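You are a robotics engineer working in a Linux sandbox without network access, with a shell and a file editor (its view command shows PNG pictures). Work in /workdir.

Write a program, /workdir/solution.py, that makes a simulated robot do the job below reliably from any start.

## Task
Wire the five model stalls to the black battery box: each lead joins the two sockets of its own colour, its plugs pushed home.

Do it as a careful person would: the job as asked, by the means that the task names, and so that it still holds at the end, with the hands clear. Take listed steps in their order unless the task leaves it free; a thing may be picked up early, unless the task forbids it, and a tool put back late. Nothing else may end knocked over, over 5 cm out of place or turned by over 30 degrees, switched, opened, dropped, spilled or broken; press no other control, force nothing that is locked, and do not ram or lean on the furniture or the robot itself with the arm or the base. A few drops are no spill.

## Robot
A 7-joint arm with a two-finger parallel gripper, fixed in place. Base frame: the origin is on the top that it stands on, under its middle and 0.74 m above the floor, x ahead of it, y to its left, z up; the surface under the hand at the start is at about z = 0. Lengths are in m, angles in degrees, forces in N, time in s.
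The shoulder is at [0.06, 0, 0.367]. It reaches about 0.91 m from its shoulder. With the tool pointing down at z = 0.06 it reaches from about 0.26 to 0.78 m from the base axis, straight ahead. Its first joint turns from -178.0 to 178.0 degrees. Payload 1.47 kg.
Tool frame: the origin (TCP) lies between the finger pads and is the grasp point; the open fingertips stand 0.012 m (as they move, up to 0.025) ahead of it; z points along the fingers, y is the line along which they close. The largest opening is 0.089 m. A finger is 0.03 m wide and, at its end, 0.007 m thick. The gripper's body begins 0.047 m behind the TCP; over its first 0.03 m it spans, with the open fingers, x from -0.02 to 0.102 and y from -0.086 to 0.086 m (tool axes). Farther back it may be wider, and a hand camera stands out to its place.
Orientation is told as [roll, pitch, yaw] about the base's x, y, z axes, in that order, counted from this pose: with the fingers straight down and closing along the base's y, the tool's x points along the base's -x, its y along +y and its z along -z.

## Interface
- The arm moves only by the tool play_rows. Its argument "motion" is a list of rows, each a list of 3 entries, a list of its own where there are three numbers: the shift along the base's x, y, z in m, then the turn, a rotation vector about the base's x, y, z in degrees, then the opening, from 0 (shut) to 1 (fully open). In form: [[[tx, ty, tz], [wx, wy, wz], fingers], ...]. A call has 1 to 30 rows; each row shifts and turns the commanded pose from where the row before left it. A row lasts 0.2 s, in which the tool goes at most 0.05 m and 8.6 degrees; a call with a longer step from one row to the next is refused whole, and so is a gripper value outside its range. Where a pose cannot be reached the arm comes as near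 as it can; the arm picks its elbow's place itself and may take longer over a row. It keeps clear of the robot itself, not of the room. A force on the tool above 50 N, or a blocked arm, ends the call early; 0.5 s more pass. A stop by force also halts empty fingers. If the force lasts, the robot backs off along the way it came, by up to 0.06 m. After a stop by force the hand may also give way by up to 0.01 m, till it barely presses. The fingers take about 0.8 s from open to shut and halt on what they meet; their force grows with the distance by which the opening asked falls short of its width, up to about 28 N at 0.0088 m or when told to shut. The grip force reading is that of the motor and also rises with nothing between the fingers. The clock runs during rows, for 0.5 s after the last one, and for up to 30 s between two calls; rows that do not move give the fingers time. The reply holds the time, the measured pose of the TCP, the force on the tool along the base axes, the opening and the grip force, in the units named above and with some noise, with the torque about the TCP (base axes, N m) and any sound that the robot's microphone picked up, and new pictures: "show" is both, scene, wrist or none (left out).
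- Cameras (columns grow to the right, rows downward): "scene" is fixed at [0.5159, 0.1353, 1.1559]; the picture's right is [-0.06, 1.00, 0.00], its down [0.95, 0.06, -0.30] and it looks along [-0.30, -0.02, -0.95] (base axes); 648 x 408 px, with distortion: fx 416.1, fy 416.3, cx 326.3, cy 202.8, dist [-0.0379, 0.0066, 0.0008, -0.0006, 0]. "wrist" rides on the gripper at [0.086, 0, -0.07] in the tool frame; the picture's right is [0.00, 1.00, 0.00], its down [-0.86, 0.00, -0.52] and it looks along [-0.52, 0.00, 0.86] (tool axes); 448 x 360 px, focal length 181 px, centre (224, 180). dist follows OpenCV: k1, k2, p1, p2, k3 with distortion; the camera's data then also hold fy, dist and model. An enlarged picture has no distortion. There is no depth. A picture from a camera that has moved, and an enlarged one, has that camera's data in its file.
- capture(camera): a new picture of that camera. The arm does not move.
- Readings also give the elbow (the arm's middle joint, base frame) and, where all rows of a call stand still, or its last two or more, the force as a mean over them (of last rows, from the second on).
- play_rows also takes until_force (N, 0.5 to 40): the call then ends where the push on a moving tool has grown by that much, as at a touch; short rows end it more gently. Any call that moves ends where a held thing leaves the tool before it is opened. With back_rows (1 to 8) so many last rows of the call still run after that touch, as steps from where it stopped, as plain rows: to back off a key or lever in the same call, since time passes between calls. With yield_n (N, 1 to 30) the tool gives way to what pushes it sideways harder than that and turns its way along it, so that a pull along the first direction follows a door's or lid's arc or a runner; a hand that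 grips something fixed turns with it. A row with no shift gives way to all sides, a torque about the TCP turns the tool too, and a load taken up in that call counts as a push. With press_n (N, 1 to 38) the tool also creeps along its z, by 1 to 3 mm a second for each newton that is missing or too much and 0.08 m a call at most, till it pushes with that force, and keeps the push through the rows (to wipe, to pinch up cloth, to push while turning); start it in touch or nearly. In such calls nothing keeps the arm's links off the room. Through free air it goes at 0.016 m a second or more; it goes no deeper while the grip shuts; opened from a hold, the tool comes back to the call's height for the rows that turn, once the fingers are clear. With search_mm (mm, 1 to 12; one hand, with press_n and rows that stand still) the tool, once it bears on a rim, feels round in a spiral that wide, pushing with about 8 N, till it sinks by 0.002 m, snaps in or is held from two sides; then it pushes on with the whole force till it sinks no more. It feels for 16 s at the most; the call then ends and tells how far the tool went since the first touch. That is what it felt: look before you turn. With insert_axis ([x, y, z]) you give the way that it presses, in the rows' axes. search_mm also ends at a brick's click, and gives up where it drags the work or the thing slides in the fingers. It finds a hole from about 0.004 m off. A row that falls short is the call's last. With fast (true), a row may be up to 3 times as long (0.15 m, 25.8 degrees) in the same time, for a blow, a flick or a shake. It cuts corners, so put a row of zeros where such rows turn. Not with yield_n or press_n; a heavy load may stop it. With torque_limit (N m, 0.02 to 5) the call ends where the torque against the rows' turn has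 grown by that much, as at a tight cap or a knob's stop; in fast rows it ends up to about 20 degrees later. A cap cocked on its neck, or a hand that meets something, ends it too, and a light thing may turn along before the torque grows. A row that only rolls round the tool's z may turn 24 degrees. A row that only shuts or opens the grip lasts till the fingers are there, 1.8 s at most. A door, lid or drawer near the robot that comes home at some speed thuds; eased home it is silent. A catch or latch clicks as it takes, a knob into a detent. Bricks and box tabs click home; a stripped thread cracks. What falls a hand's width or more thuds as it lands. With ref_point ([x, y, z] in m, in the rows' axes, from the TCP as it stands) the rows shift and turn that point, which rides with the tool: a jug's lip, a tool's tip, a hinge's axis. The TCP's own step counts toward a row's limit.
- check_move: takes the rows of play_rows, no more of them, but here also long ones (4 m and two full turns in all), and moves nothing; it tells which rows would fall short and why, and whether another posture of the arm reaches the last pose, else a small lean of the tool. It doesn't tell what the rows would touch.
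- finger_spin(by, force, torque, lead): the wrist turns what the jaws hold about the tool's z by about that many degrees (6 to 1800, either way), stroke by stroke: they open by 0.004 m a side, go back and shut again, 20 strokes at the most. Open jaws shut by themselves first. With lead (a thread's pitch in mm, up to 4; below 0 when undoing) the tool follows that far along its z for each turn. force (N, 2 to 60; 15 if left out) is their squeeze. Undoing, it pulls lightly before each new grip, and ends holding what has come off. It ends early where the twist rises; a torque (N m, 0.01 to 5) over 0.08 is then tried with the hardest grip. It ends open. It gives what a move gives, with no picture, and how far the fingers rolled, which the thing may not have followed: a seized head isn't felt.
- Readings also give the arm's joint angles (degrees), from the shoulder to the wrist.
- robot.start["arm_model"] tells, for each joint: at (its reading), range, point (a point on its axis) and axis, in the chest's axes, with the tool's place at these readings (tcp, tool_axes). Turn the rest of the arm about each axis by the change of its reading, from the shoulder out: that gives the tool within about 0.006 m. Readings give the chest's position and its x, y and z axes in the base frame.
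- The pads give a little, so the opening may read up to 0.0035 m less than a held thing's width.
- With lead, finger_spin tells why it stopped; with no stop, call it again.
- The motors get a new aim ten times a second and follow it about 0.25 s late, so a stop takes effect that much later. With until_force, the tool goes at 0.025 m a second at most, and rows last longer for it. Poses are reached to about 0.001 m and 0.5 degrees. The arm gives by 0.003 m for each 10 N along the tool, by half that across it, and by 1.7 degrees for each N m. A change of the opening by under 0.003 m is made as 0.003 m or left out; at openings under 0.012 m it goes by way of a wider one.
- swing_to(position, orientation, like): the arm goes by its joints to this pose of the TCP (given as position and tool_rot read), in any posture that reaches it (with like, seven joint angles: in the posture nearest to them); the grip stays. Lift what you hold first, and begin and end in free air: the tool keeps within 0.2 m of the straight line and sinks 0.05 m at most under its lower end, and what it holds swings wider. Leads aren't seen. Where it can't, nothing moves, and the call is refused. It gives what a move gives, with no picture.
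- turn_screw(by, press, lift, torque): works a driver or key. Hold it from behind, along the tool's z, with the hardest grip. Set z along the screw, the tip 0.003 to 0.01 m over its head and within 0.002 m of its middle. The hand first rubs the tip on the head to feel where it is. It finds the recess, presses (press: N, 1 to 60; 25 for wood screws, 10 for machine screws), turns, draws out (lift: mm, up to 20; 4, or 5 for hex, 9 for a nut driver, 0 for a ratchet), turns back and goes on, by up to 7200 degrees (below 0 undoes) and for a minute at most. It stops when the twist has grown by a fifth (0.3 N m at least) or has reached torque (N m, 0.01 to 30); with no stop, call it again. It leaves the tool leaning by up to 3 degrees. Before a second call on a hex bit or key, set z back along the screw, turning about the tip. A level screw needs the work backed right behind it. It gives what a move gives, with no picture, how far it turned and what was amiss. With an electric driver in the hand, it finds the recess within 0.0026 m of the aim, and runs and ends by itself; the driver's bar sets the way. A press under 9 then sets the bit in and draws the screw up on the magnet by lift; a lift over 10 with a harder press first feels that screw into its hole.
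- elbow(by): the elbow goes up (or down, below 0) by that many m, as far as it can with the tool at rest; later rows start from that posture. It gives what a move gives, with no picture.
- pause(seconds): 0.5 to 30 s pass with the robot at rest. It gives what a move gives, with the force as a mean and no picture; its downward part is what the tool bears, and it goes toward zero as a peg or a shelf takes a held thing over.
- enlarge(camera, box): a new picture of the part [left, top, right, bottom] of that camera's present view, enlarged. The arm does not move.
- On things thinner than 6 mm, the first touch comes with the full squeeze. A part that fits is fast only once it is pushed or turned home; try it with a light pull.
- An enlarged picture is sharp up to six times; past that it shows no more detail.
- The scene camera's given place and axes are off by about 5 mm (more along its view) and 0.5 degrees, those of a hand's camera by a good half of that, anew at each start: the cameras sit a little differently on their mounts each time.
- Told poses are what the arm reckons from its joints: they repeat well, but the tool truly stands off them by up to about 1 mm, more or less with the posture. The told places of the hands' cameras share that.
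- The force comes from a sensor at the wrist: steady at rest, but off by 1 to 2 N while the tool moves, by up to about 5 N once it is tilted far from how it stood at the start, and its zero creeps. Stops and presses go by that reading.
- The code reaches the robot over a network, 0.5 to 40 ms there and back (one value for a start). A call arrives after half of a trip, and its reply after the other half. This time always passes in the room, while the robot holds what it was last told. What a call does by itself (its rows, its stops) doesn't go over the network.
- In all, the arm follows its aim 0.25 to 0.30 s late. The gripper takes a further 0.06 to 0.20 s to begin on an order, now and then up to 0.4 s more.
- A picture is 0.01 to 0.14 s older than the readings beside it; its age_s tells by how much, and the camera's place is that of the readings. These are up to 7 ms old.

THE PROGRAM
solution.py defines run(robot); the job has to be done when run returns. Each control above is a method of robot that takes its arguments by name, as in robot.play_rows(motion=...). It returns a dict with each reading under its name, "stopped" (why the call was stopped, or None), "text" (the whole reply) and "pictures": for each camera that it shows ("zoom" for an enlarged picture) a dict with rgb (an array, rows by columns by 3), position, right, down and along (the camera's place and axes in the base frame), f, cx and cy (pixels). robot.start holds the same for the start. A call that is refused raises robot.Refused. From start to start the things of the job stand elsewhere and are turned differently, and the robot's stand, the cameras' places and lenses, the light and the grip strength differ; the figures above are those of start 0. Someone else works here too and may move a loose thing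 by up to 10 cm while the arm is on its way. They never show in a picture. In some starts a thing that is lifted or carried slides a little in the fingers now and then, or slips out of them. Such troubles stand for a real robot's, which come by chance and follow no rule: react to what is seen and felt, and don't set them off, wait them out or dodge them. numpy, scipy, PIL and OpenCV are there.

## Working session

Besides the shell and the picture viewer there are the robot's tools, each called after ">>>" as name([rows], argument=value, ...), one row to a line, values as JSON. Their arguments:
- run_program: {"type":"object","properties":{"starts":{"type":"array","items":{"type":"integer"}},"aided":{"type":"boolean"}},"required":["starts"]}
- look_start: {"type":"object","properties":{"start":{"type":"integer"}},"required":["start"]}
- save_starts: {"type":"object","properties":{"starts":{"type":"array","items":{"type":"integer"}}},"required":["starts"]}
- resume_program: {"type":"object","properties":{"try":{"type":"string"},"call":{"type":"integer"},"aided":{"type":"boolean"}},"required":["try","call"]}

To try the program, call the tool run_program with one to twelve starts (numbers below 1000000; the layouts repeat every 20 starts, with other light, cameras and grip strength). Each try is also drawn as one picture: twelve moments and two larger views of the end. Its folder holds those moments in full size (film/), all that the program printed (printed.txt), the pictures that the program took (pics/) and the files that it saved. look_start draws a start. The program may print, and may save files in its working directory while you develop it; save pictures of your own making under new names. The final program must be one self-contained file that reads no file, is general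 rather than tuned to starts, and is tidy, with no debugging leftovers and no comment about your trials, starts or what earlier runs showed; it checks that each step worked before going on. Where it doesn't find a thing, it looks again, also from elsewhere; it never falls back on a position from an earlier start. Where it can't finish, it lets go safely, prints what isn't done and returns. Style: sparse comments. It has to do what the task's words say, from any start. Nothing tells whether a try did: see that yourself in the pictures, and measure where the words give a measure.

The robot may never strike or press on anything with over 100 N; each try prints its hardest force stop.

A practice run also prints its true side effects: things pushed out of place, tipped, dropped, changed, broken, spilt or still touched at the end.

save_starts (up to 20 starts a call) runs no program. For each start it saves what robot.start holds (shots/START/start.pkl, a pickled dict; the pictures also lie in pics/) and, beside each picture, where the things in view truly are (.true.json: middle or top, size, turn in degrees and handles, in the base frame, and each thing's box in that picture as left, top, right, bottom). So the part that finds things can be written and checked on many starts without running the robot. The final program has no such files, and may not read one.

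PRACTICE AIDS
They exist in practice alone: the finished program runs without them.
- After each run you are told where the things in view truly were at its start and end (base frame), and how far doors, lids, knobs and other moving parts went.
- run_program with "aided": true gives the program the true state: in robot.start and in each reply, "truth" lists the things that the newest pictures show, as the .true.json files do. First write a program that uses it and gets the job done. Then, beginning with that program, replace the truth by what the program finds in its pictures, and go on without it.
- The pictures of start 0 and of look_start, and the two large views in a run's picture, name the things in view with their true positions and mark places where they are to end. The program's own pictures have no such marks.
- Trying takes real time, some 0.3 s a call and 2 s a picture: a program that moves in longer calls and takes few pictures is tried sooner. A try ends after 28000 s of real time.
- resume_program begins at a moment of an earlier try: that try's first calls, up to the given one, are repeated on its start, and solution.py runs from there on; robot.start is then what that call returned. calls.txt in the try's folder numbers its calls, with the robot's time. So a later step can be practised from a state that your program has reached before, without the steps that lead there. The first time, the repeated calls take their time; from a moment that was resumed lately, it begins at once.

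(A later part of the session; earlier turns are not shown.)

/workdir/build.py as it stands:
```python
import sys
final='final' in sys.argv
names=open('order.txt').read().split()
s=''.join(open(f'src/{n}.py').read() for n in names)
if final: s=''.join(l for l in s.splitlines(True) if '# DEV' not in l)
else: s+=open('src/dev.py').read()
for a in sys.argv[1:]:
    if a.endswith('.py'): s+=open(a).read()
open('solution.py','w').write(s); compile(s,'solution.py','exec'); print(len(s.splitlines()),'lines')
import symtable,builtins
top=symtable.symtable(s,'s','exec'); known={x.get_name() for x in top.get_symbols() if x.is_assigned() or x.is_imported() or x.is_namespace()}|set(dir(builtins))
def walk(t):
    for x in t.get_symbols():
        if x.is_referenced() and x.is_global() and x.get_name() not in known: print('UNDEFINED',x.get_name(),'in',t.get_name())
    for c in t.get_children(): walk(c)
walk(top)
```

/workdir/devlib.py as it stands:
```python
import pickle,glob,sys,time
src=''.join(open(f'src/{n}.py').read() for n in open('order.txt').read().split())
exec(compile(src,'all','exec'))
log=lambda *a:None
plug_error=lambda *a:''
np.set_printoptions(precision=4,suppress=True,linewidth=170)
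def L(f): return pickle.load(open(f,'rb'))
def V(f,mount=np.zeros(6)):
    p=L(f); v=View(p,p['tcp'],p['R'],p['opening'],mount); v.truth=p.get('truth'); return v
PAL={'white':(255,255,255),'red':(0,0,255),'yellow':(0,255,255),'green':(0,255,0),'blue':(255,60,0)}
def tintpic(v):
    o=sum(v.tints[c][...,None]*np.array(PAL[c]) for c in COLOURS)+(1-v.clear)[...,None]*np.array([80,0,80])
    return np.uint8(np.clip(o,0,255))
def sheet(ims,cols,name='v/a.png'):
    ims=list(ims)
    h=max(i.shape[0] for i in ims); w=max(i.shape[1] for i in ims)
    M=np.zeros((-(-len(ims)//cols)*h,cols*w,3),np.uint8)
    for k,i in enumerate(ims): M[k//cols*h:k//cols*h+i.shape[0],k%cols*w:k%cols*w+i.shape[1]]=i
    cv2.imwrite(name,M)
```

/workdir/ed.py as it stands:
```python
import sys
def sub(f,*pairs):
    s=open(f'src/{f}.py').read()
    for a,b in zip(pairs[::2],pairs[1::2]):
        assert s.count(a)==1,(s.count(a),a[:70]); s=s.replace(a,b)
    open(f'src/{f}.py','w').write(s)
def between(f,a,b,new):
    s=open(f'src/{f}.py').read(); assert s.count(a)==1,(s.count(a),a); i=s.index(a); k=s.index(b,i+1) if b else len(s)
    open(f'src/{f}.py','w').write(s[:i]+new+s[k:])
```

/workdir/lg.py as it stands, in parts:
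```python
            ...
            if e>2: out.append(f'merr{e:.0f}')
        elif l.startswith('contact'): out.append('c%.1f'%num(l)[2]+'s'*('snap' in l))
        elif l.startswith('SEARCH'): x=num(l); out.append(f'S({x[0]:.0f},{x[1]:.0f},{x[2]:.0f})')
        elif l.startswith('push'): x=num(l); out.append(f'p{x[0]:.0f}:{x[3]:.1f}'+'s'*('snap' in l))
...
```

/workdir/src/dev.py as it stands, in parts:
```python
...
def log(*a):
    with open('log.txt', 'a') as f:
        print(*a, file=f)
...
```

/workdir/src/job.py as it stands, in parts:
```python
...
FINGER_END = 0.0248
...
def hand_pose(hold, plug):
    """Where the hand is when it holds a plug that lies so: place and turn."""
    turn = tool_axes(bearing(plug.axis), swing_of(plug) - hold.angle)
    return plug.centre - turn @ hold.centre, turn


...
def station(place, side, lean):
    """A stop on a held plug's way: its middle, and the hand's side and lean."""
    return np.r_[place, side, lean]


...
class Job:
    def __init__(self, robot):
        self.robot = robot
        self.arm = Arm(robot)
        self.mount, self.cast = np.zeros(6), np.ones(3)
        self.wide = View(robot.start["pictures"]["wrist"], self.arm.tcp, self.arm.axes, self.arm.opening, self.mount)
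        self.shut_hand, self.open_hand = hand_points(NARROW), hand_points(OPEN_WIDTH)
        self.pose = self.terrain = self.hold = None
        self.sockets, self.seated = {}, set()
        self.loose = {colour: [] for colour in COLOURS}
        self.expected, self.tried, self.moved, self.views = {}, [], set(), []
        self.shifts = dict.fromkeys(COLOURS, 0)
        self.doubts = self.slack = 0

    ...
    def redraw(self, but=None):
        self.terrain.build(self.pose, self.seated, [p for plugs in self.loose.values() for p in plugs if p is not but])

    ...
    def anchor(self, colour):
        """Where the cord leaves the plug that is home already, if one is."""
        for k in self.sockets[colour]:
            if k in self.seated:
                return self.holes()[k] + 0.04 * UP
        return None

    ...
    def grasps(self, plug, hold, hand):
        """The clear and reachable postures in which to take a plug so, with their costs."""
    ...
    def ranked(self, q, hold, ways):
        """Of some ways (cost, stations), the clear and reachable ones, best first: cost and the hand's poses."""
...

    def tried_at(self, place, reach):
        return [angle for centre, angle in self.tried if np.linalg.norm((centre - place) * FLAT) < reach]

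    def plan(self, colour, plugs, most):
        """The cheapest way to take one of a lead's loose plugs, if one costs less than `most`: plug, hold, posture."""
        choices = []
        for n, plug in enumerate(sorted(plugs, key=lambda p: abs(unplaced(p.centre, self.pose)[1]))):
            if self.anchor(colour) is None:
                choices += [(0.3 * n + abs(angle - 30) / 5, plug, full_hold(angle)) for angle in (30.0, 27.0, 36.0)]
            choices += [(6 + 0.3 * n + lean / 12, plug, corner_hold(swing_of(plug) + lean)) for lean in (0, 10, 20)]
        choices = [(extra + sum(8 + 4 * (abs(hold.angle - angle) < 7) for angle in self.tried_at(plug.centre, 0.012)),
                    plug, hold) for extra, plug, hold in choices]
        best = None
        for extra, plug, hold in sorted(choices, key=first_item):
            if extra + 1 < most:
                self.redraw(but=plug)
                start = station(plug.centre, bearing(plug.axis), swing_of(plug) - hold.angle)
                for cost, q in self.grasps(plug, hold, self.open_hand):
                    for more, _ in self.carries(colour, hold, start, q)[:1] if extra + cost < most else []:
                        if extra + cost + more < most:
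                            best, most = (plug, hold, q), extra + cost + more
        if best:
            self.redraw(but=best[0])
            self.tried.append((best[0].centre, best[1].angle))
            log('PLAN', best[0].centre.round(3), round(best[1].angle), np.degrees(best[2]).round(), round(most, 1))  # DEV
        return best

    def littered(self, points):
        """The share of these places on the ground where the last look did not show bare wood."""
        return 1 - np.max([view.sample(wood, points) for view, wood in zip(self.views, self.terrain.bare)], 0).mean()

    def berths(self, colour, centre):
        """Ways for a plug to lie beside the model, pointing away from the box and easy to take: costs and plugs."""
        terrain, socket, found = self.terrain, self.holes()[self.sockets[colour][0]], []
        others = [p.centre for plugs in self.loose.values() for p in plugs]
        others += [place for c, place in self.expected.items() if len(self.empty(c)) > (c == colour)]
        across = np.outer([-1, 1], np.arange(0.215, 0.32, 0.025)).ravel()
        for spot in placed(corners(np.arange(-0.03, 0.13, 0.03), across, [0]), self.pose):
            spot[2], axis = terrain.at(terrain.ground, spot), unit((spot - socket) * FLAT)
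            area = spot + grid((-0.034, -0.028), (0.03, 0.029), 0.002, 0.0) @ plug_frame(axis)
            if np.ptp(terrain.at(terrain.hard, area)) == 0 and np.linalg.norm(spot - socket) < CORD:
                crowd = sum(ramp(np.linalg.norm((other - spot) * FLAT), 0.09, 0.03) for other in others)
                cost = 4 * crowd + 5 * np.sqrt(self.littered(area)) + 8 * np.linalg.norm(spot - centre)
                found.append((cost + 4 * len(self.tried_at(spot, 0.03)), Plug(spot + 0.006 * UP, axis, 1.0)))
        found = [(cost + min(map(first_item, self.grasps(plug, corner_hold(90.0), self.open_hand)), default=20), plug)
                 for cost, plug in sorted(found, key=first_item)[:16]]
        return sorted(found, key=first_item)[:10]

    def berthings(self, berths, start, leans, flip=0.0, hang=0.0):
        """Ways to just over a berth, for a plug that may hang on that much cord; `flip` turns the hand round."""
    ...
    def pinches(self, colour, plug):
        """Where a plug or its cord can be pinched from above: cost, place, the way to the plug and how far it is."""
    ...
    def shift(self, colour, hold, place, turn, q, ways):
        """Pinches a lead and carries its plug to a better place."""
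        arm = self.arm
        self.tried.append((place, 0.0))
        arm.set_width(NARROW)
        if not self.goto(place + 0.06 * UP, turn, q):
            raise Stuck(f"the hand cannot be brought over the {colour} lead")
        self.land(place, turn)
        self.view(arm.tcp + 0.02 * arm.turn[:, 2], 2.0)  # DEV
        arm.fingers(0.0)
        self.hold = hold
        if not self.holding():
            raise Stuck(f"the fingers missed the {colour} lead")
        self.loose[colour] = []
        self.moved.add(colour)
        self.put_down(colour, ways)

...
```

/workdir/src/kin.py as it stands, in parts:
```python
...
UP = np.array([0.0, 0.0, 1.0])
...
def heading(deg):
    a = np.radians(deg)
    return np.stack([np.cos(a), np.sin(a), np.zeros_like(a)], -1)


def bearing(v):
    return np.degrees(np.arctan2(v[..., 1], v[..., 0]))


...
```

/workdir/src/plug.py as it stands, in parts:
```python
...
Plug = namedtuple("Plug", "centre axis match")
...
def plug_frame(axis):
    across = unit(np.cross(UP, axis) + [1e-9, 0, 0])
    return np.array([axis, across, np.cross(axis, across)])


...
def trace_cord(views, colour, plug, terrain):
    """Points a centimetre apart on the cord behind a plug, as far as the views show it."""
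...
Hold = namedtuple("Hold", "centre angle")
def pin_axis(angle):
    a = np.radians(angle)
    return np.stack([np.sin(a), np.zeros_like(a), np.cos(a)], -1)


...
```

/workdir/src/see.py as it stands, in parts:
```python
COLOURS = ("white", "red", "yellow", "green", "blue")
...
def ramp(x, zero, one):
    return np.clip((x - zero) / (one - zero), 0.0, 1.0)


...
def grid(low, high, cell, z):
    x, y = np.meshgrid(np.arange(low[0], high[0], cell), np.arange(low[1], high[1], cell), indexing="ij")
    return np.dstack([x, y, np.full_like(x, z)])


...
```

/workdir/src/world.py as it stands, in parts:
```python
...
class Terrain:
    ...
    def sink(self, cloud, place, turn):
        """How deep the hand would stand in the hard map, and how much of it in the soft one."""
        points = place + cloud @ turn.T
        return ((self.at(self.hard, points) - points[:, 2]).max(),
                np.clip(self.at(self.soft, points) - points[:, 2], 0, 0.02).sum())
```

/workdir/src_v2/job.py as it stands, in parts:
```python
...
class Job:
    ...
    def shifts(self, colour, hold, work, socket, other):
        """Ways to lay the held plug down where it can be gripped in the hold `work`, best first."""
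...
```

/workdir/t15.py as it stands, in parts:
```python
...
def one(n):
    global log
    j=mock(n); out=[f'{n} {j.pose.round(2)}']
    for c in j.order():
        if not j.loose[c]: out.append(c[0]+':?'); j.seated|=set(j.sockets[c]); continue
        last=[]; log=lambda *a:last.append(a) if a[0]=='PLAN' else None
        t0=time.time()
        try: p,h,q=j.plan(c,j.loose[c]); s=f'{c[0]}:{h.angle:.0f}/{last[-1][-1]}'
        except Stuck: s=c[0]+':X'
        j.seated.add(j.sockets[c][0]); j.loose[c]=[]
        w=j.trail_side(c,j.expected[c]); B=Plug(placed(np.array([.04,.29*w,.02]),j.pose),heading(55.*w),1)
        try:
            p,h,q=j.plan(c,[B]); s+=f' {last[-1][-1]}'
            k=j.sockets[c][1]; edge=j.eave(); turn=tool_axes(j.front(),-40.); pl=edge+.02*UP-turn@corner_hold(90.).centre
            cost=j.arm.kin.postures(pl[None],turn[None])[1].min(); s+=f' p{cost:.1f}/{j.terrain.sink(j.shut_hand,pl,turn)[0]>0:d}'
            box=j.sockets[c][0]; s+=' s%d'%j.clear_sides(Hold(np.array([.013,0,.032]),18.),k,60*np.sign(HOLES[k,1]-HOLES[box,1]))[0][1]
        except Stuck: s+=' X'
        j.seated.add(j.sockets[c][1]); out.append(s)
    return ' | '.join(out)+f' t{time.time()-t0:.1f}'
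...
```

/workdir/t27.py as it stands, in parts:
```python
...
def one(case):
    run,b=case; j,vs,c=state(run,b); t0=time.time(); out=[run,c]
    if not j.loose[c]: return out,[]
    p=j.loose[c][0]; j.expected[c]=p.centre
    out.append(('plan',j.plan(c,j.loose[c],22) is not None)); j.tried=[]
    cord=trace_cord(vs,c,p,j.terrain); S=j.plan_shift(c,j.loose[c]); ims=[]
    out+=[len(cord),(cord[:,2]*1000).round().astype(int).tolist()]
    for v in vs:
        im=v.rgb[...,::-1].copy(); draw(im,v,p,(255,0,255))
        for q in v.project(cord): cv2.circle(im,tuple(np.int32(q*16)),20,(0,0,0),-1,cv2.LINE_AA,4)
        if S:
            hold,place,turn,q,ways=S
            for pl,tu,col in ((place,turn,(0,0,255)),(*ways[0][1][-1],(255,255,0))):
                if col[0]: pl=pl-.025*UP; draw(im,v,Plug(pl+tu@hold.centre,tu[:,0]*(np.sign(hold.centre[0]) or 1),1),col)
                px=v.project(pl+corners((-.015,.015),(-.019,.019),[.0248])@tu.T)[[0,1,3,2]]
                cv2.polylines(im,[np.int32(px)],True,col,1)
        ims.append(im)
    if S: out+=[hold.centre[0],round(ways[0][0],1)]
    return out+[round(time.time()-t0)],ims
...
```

View /workdir/v/a.png

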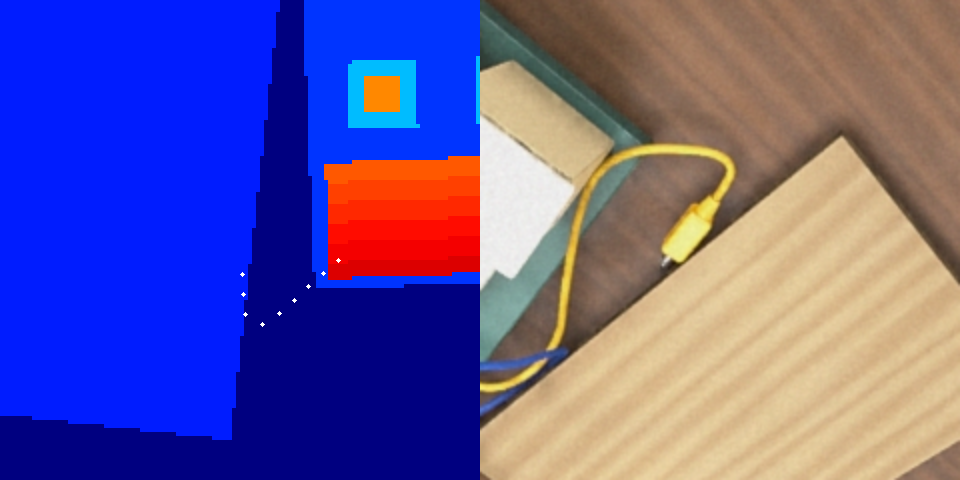

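```bash
cd /workdir && python3 - <<'EOF'
exec(open('ed.py').read())
between('job','    def pinches(self','    # Handling','''    def pinches(self, colour, plug):
        """Ways to pinch a plug or its cord from above: cost, a stand-in for the plug, the hold, its turn and length."""
        cord, found = trace_cord(self.views, colour, plug, self.terrain), []
        spots = [(cord[n], bearing(cord[n - 1] - cord[n + 1]), 0.016 + 0.01 * n) for n in range(3, len(cord) - 1)]
        spots.append((plug.centre, bearing(plug.axis), 0.0))
        strip = grid((-0.015, 0.007), (0.016, 0.017), 0.001, 0.0)
        for (spot, toward, length), skew, lean, flip in product(spots, (0, -30, 30), (0, -25, 25), (0, 180)):
            corner = np.array([-0.015 * np.sign(lean), 0, FINGER_END])
            hold = Hold(corner + 0.006 * pin_axis(180.0 - lean) + length * pin_axis(90.0 - lean + flip), 90.0 - lean)
            stand_in = Plug(spot - 0.009 * UP + length * heading(toward + skew), heading(toward + skew + flip), 1.0)
            rise = max(0, self.terrain.sink(self.shut_hand, *hand_pose(hold, stand_in))[0])
            if rise < 0.018:
                feet = spot + (rise - 0.015) * UP + np.vstack([strip, -strip]) @ plug_frame(stand_in.axis)
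                cost = 15 * abs(length - 0.04) + (abs(skew) + abs(lean)) / 12 + 20 * self.littered(feet)
                cost += 4 * len(self.tried_at(spot, 0.025)) + 4 * ramp(rise, 0.014, 0.018)
                found.append((cost, stand_in._replace(centre=stand_in.centre + rise * UP), hold, flip, length))
        return sorted(found, key=first_item)

    def plan_shift(self, colour, plugs):
        """The cheapest way to take a plug to a berth, if there is one: hold, the hand's pose and posture, the ways."""
        best, most = None, 60.0
        for plug in plugs:
            self.redraw(but=plug)
            berths = self.berths(colour, plug.centre)
            for extra, stand_in, hold, flip, length in self.pinches(colour, plug) if berths else []:
                if extra + berths[0][0] > most - 1:
                    break
                start = station(stand_in.centre, bearing(stand_in.axis), 90 - hold.angle)
                for cost, q in self.grasps(stand_in, hold, self.shut_hand):
                    ways = self.ranked(q, hold, self.berthings(berths, start, start[4:], flip, length))
                    if ways and extra + cost + ways[0][0] < most:
                        best, most = (hold, *hand_pose(hold, stand_in), q, ways), extra + cost + ways[0][0]
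        log('NOTE shift', best and (best[0], best[1].round(3), best[4][0][1][-1][0].round(3)), round(most, 1))  # DEV
        return best

''')
EOF
sed -i 's/out+=\[hold.centre\[0\],/out+=[hold,/; s/Plug(pl+tu@hold.centre,tu\[:,0\]\*(np.sign(hold.centre\[0\]) or 1),1)/Plug(pl+tu@hold.centre,unit(FLAT*tu[:,0])*(np.sign(hold.centre[0]) or 1),1)/' t27.py; timeout 550 python3 t27.py
```

```text
024_start4 blue ('plan', False) 18 [6, 6, 12, 14, 16, 18, 22, 24, 24, 26, 28, 30, 28, 28, 26, 24, 20, 18] Hold(centre=array([0.056 , 0.    , 0.0188]), angle=90.0) 1.7 1
024_start15 blue ('plan', False) 18 [15, 16, 16, 16, 16, 16, 18, 18, 18, 18, 18, 18, 18, 16, 14, 10, 8, 6] Hold(centre=array([-0.046 ,  0.    ,  0.0188]), angle=90.0) 1.3 1
024_start13 blue ('plan', False) 18 [14, 17, 19, 21, 23, 23, 25, 29, 31, 33, 35, 37, 37, 37, 35, 33, 29, 25] Hold(centre=array([0.076 , 0.    , 0.0188]), angle=90.0) 1.4 1
024_start1 yellow ('plan', True) 18 [20, 20, 18, 16, 16, 16, 16, 16, 18, 18, 18, 16, 12, 8, 4, 2, 2, 2] Hold(centre=array([0.056 , 0.    , 0.0188]), angle=90.0) 2.1 1
024_start1 yellow ('plan', False) 9 [10, 10, 10, 8, 6, 6, 6, 10, 12] Hold(centre=array([ 0.0632,  0.    , -0.0043]), angle=115.0) 1.2 1
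024_start11 blue ('plan', True) 10 [28, 30, 34, 40, 42, 42, 44, 44, 44, 46] Hold(centre=array([-0.0655,  0.    ,  0.0557]), angle=115.0) 3.5 4
024_start7 green ('plan', True) 3 [25, 24, 24] Hold(centre=array([0.    , 0.    , 0.0188]), angle=90.0) 2.2 2
024_start15 white ('plan', True) 18 [37, 38, 36, 36, 36, 36, 34, 32, 30, 30, 30, 30, 28, 24, 22, 22, 20, 20] Hold(centre=array([0.046 , 0.    , 0.0188]), angle=90.0) 2.1 1
```

View /workdir/v/a.png

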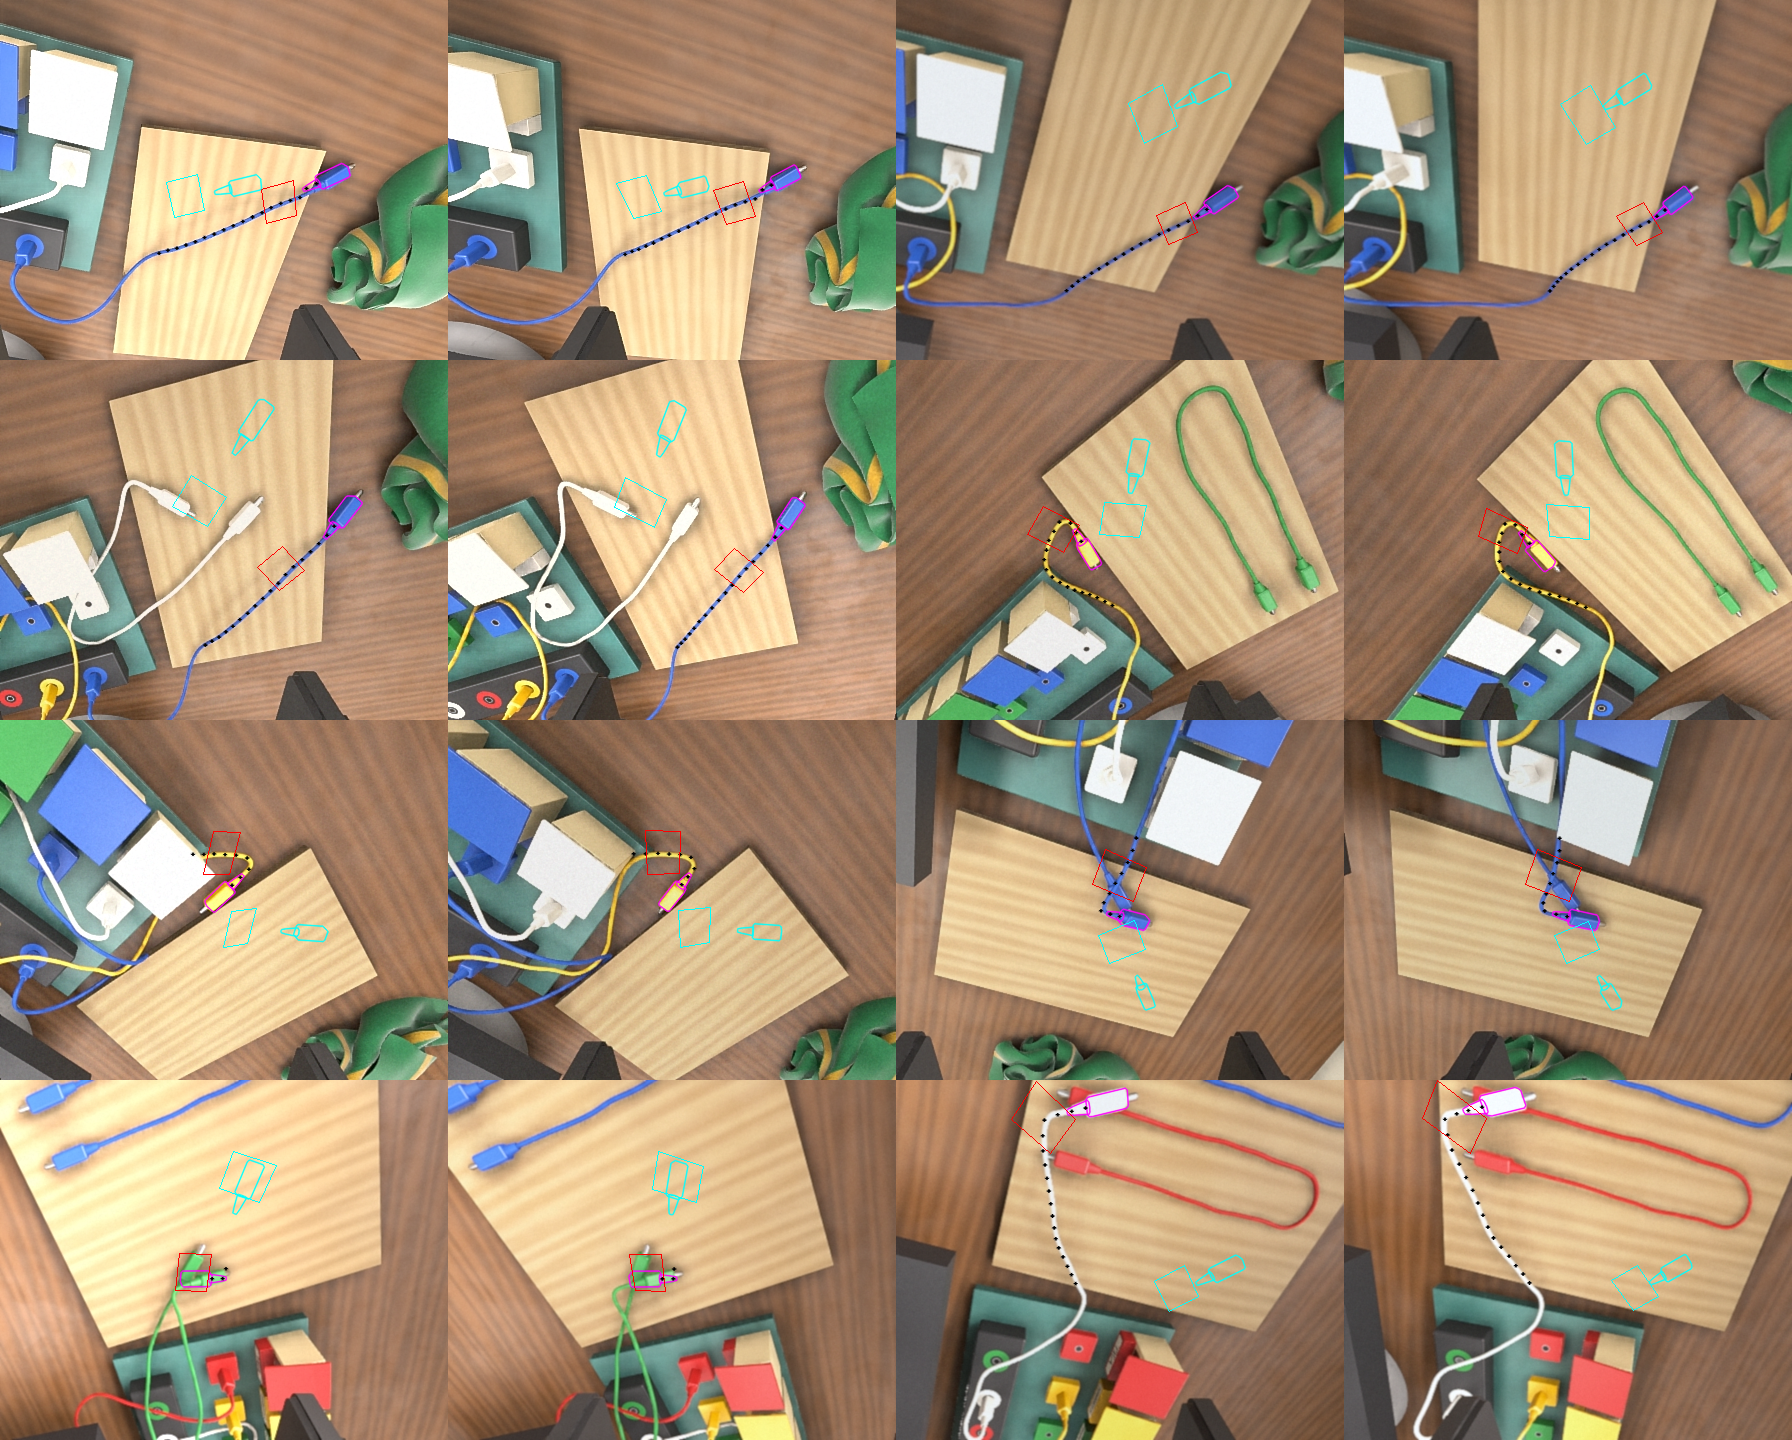

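```bash
cd /workdir && sed -i 's/p,h,q=j.plan(c,j.loose\[c\]);/p,h,q=j.plan(c,j.loose[c],80);/; s/p,h,q=j.plan(c,\[B\]);/p,h,q=j.plan(c,[B],80);/; s/except Stuck:/except (Stuck,TypeError):/g; s/\[.04,.29\*w,.02\]/[.04,.25*w,.02]/' t15.py && timeout 560 python3 t15.py | cut -c1-170
cat > smoke.py <<'EOF'
TIME_LIMIT = 300
def FORCE_SHIFT(job, colour):
    return job.anchor(colour) is not None and job.shifts[colour] == 0
EOF
python3 - <<'EOF'
s=open('/workdir/lg.py').read()
s=s.replace("""        elif l.startswith('contact'): out.append('c%.1f'%num(l)[2]+'s'*('snap' in l))
""","""        elif l.startswith('press'):
            P=re.findall(r'(-?\\d+)@(-?[\\d.]+)',l); out.append(f'p{P[0][1]}>{P[-1][1]}@{max(int(a) for a,_ in P)}'+'s'*('snap' in l))
""")
open('/workdir/lg.py','w').write(s)
EOF
python3 build.py smoke.py
```

```text
0 [ 0.23 -0.05  0.  ] | w:30/2.2 9.9 p0.0/0 s-60 | y:30/3.2 13.4 p0.0/0 s60 | r:30/2.4 18.4 p0.0/0 s60 | g:30/2.6 26.5 p0.0/0 s-60 | b:30/3.6 28.2 p0.0/0 s60 t1.4
1 [0.26 0.1  0.03] | y:30/1.1 9.2 p0.0/0 s62 | w:30/2.5 7.6 p0.0/0 s-58 | r:30/2.8 16.2 p0.0/0 s62 | g:30/2.1 25.2 p0.0/0 s-58 | b:30/2.0 18.2 p0.0/0 s62 t0.7
2 [0.28 0.1  0.  ] | w:30/0.9 7.2 p0.0/0 s-60 | y:30/1.0 8.8 p0.0/0 s60 | r:30/2.6 15.9 p0.0/0 s60 | g:30/3.5 24.9 p0.0/0 s-60 | b:30/1.8 17.3 p0.0/0 s60 t0.6
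3 [0.31 0.   0.  ] | w:30/0.8 7.4 p0.0/0 s-60 | y:30/1.9 7.4 p0.0/0 s60 | r:30/1.6 15.8 p0.0/0 s60 | g:30/2.0 24.8 p0.0/0 s-60 | b:30/1.6 16.5 p0.0/0 s60 t0.4
4 [0.33 0.05 0.02] | w:30/0.7 6.7 p0.0/1 s-59 | y:30/0.9 7.0 p0.0/1 s61 | r:30/2.4 15.3 p0.0/1 s61 | g:30/3.7 24.3 p0.0/1 s-59 | b:30/1.5 15.4 p0.0/1 s61 t0.3
5 [ 0.23 -0.    0.  ] | w:30/2.1 9.7 p0.0/0 s-60 | y:30/3.1 10.2 p0.0/0 s60 | r:30/2.6 17.8 p0.0/0 s60 | g:30/2.8 26.7 p0.0/0 s-60 | b:30/2.9 22.8 p0.0/0 s60 t1.0
6 [ 0.26 -0.05  0.  ] | w:30/1.8 9.0 p0.0/0 s-60 | y:30/3.4 10.4 p0.0/0 s60 | r:30/2.1 17.2 p0.0/0 s60 | g:30/2.2 25.8 p0.0/0 s-60 | b:30/2.5 23.0 p0.0/0 s60 t1.1
7 [0.26 0.09 0.  ] | w:30/1.2 7.7 p0.0/0 s-60 | y:30/1.4 8.8 p0.0/0 s60 | r:30/3.0 16.3 p0.0/0 s60 | g:30/2.5 25.3 p0.0/0 s-60 | b:30/2.0 17.7 p0.0/0 s60 t0.6
8 [ 0.31 -0.01  0.  ] | w:30/0.9 7.4 p0.0/0 s-60 | y:30/2.9 7.4 p0.0/0 s60 | r:30/1.7 15.8 p0.0/0 s60 | g:30/2.0 24.8 p0.0/0 s-60 | b:30/1.6 16.7 p0.0/0 s60 t0.5
9 [0.33 0.05 0.  ] | y:30/0.8 7.1 p0.0/0 s60 | w:30/0.9 6.7 p0.0/0 s-60 | r:30/2.4 15.4 p0.0/0 s60 | g:30/4.0 24.3 p0.0/0 s-60 | b:30/1.5 15.4 p0.0/0 s60 t0.4
10 [0.23 0.05 0.  ] | w:30/2.2 9.1 p0.0/0 s-60 | y:30/2.2 10.3 p0.0/0 s60 | r:30/2.6 17.5 p0.0/0 s60 | g:30/3.2 26.5 p0.0/0 s-60 | b:30/2.6 20.5 p0.0/0 s60 t1.1
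11 [ 0.25  0.09 -0.05] | y:30/1.5 10.5 p0.0/0 s57 | w:30/1.5 7.9 p0.0/0 s-63 | r:30/3.1 16.6 p0.0/0 s57 | g:30/2.4 25.6 p0.0/0 s-63 | b:30/2.3 19.1 p0.0/0 s57 t0.8
12 [0.23 0.09 0.03] | y:30/1.6 10.4 p0.0/0 s62 | w:30/1.8 8.5 p0.0/0 s-58 | r:30/2.3 17.0 p0.0/0 s62 | g:30/3.3 26.0 p0.0/0 s-58 | b:30/2.4 19.1 p0.0/0 s62 t0.9
13 [0.31 0.05 0.  ] | w:30/0.8 7.1 p0.0/0 s-60 | y:30/0.8 7.8 p0.0/0 s60 | r:27/2.4 15.8 p0.0/0 s60 | g:30/3.8 24.7 p0.0/0 s-60 | b:30/1.6 17.0 p0.0/0 s60 t0.5
14 [0.33 0.05 0.  ] | w:30/0.7 6.7 p0.0/0 s-60 | y:30/0.8 7.1 p0.0/0 s60 | r:30/2.4 15.4 p0.0/0 s60 | g:30/2.8 24.3 p0.0/0 s-60 | b:30/1.5 15.4 p0.0/0 s60 t0.4
15 [0.23 0.   0.  ] | y:30/3.1 10.2 p0.0/0 s60 | w:30/2.5 9.7 p0.0/0 s-60 | r:30/2.6 17.8 p0.0/0 s60 | g:30/3.1 26.7 p0.0/0 s-60 | b:30/2.8 22.8 p0.0/0 s60 t1.2
16 [0.26 0.1  0.  ] | w:30/2.4 7.8 p0.0/0 s-60 | y:30/1.2 9.3 p0.0/0 s60 | r:30/3.0 16.4 p0.0/0 s60 | g:30/3.1 25.4 p0.0/0 s-60 | b:30/2.2 18.0 p0.0/0 s60 t0.7
17 [0.28 0.1  0.  ] | w:30/0.9 7.2 p0.0/0 s-60 | y:30/1.2 8.8 p0.0/0 s60 | r:30/2.6 15.9 p0.0/0 s60 | g:30/3.4 24.9 p0.0/0 s-60 | b:30/1.8 17.3 p0.0/0 s60 t0.6
18 [0.31 0.   0.  ] | w:30/0.8 7.4 p0.0/0 s-60 | y:30/3.0 7.4 p0.0/0 s60 | r:30/1.6 15.8 p0.0/0 s60 | g:30/1.9 24.8 p0.0/0 s-60 | b:30/1.6 16.5 p0.0/0 s60 t0.4
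19 [ 0.28 -0.05  0.  ] | w:30/1.2 8.4 p0.0/0 s-60 | y:30/3.0 9.0 p0.0/0 s60 | r:30/1.9 16.6 p0.0/0 s60 | g:30/1.9 25.3 p0.0/0 s-60 | b:30/2.1 20.1 p0.0/0 s60 t1.0
1831 lines
```

```bash
cd /workdir && python3 - <<'EOF'
exec(open('ed.py').read())
sub('job',
"""        self.expected, self.tried, self.moved, self.views = {}, [], set(), []
""","""        self.tried = {colour: [] for colour in COLOURS}
        self.expected, self.moved, self.views = {}, set(), []
""",
"""    def tried_at(self, place, reach):
        return [angle for centre, angle in self.tried if""","""    def tried_at(self, colour, place, reach):
        return [angle for centre, angle in self.tried[colour] if""",
"""        choices = [(extra + sum(8 + 4 * (abs(hold.angle - angle) < 7) for angle in self.tried_at(plug.centre, 0.012)),
                    plug, hold) for extra, plug, hold in choices]
""","""        choices = [(extra + sum(8 + 4 * (abs(hold.angle - a) < 7) for a in self.tried_at(colour, plug.centre, 0.012)),
                    plug, hold) for extra, plug, hold in choices]
""",
"self.tried.append((best","self.tried[colour].append((best",
"self.tried_at(spot, 0.03)","self.tried_at(colour, spot, 0.03)",
"self.tried_at(spot, 0.025)","self.tried_at(colour, spot, 0.025)",
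"self.tried.append((place","self.tried[colour].append((place")
EOF
sed -i 's/; j.tried=\[\]/; j.tried[c]=[]/' t27.py; python3 build.py smoke.py
```

```text
1832 lines
```

>>> run_program(starts=[14,16], aided=true)

```text
start 14: the program ran to its end; ended at 409 s after 290 calls; force stops 0; side effects: yellow lead is still touched; picture: runs/034_start14/film.png
truly, at the start (base frame, m): red lead middle [0.329, 0.372, 0.016]; red plug middle [0.207, 0.387, 0.02], turned -87.0 degrees; red plug middle [0.209, 0.345, 0.02], turned -87.0 degrees; yellow lead middle [0.357, -0.207, 0.016]; yellow plug middle [0.236, -0.184, 0.02], turned -91.0 degrees; yellow plug middle [0.235, -0.226, 0.02], turned -91.0 degrees; green lead middle [0.355, -0.291, 0.016]; green plug middle [0.234, -0.268, 0.02], turned -91.0 degrees; green plug middle [0.233, -0.31, 0.02], turned -91.0 degrees; blue lead middle [0.326, 0.452, 0.016]; blue plug middle [0.203, 0.467, 0.02], turned -87.0 degrees; blue plug middle [0.205, 0.425, 0.02], turned -87.0 degrees; white lead middle [0.333, 0.292, 0.016]; white plug middle [0.21, 0.307, 0.02], turned -87.0 degrees; white plug middle [0.212, 0.265, 0.02], turned -87.0 degrees; wide lead board middle [0.303, 0.371, 0.007], turned -87.0 degrees
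truly, at the end (base frame, m): red lead middle [0.329, 0.372, 0.016]; red plug middle [0.207, 0.387, 0.02], turned -87.0 degrees; red plug middle [0.209, 0.345, 0.02], turned -87.0 degrees; yellow lead middle [0.139, -0.073, 0.094]; yellow plug middle [0.191, -0.011, 0.056], turned 136.0 degrees; yellow plug middle [0.217, -0.134, 0.016], turned 47.0 degrees; green lead middle [0.355, -0.291, 0.016]; green plug middle [0.234, -0.268, 0.02], turned -91.0 degrees; green plug middle [0.233, -0.31, 0.02], turned -91.0 degrees; blue lead middle [0.326, 0.452, 0.016]; blue plug middle [0.203, 0.467, 0.02], turned -87.0 degrees; blue plug middle [0.205, 0.425, 0.02], turned -87.0 degrees; white lead middle [0.225, 0.046, 0.062]; white plug middle [0.18, 0.093, 0.057], turned 74.0 degrees; white plug middle [0.278, -0.078, 0.042], turned -144.0 degrees; model stall street middle [0.255, 0.048, 0.04], turned -84.0 degrees
Not wired: red, yellow, green, blue

start 16: the program ran to its end; ended at 342 s after 239 calls; force stops 0; side effects: none; picture: runs/034_start16/film.png
truly, at the start (base frame, m): red lead middle [0.326, 0.411, 0.016]; red plug middle [0.205, 0.436, 0.02], turned -92.0 degrees; red plug middle [0.204, 0.394, 0.02], turned -92.0 degrees; yellow lead middle [0.309, -0.164, 0.016]; yellow plug middle [0.188, -0.141, 0.02], turned -91.0 degrees; yellow plug middle [0.187, -0.183, 0.02], turned -91.0 degrees; green lead middle [0.308, -0.248, 0.016]; green plug middle [0.187, -0.225, 0.02], turned -91.0 degrees; green plug middle [0.186, -0.267, 0.02], turned -91.0 degrees; blue lead middle [0.329, 0.491, 0.016]; blue plug middle [0.208, 0.516, 0.02], turned -92.0 degrees; blue plug middle [0.206, 0.474, 0.02], turned -92.0 degrees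; white lead middle [0.324, 0.331, 0.016]; white plug middle [0.203, 0.356, 0.02], turned -92.0 degrees; white plug middle [0.202, 0.314, 0.02], turned -92.0 degrees; wide lead board middle [0.3, 0.412, 0.007], turned -92.0 degrees
truly, at the end (base frame, m): red lead middle [0.326, 0.411, 0.016]; red plug middle [0.205, 0.436, 0.02], turned -92.0 degrees; red plug middle [0.204, 0.394, 0.02], turned -92.0 degrees; yellow lead middle [0.162, -0.058, 0.039]; yellow plug middle [0.192, 0.037, 0.057], turned 121.0 degrees; yellow plug middle [0.285, -0.157, 0.02], turned -18.0 degrees; green lead middle [0.308, -0.248, 0.016]; green plug middle [0.187, -0.225, 0.02], turned -91.0 degrees; green plug middle [0.186, -0.267, 0.02], turned -91.0 degrees; blue lead middle [0.329, 0.491, 0.016]; blue plug middle [0.207, 0.516, 0.02], turned -92.0 degrees; blue plug middle [0.206, 0.474, 0.02], turned -92.0 degrees; white lead middle [0.245, 0.096, 0.058]; white plug middle [0.274, -0.037, 0.043], turned -139.0 degrees; white plug middle [0.19, 0.141, 0.057], turned 71.0 degrees; model stall street middle [0.262, 0.091, 0.04], turned -89.0 degrees
Not wired: red, yellow, green, blue
```

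```bash
cd /workdir; for s in 14 16; do grep -E "^(model|calibrate|sockets)" runs/034_start$s/log.txt | cut -c1-200; python3 lg.py 034_start$s; cat runs/034_start$s/printed.txt | head; done
```

```text
model [0.253  0.045  0.1047] 0.7000001
calibrate 35 [ 0.0033  0.0015 -0.0012  0.0034 -0.0052 -0.0019  0.255   0.0467  0.1024] [0.296  0.7366 1.1163]
sockets {'white': (3, 5), 'red': (2, 9), 'yellow': (1, 8), 'green': (4, 7), 'blue': (0, 6)}
0:white [3, 5] 33.2 at(0.21,0.31,0.020)a30 s-4/0.95  h29 h28F[e2,+2] h27[e2,+1] p-0.9>-4.6@13 p-4.6>-8.8@21s =>T1.1/0.49T1
1:white [5] 100.8 at(0.23,0.30,0.023)a75 !shift (Hold(centre=array([0.046 , 0. , 0.0188]), a 
2:white [5] 159.2 at(0.34,0.31,0.020)a90 s3/0.91  h89 h91 PIV-5 h16 h17 h17 p-0.7>-9.3@16s =>T1.1/0.38T0
3:yellow [1, 8] 256.8 at(0.24,-0.18,0.020)a30 s0/0.95  h29 h29 h29P !sweep 58 30 -0.8 h31[e2,-0] !sweep 51 30 -1.3 h33 !sweep 231 30 -1.0 h32 h32 h30[e2,-1] !sweep 36 30 -0.8 h29 !sweep 40 30 -1.0 h28 !sweep 228 30 -0.8 h28[e3,-2] p-3.5>-10.5@15s =>T-0.4/0.42T-0 !FINAL white3:1 white5:0 red2:OUT red9:OUT yellow1:-0 yellow8:OUT green4:OUT green7:OUT blue0:OUT blue6:OUT cpu 22
Not wired: red, yellow, green, blue
model [0.259 0.087 0.   ] 0.7000001
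calibrate 37 [ 0.0016  0.0012  0.0014  0.0019 -0.0024  0.0004  0.2607  0.0907  0.0224] [0.2344 0.5629 0.8476]
sockets {'white': (3, 5), 'red': (2, 9), 'yellow': (1, 8), 'green': (4, 7), 'blue': (0, 6)}
0:white [3, 5] 35.0 at(0.20,0.31,0.020)a30 s-5/0.94  h24F h24 h22 p0.4>-4.3@12 p-4.3>-8.9@18s =>T1.9/0.42T1
1:white [5] 106.1 at(0.26,0.34,0.020)a90 !shift (Hold(centre=array([0.046 , 0. , 0.0188]), a 
2:white [5] 161.3 at(0.38,0.32,0.020)a90 s1/0.9  h89 h91 merr2 PIV-5 h19 h19 h19 p-1.0>-4.6@13 !regrip 27.6 0.012 p-8.2>-12.1@15s =>T-1.7/0.33T1
3:yellow [1, 8] 260.9 at(0.19,-0.14,0.020)a30 s-4/0.94  h25F h25 h26 p-1.3>-9.1@17s =>T0.7/0.41T-0 !FINAL white3:1 white5:1 red2:OUT red9:OUT yellow1:1 yellow8:OUT green4:OUT green7:OUT blue0:OUT blue6:OUT cpu 18
Not wired: red, yellow, green, blue
```

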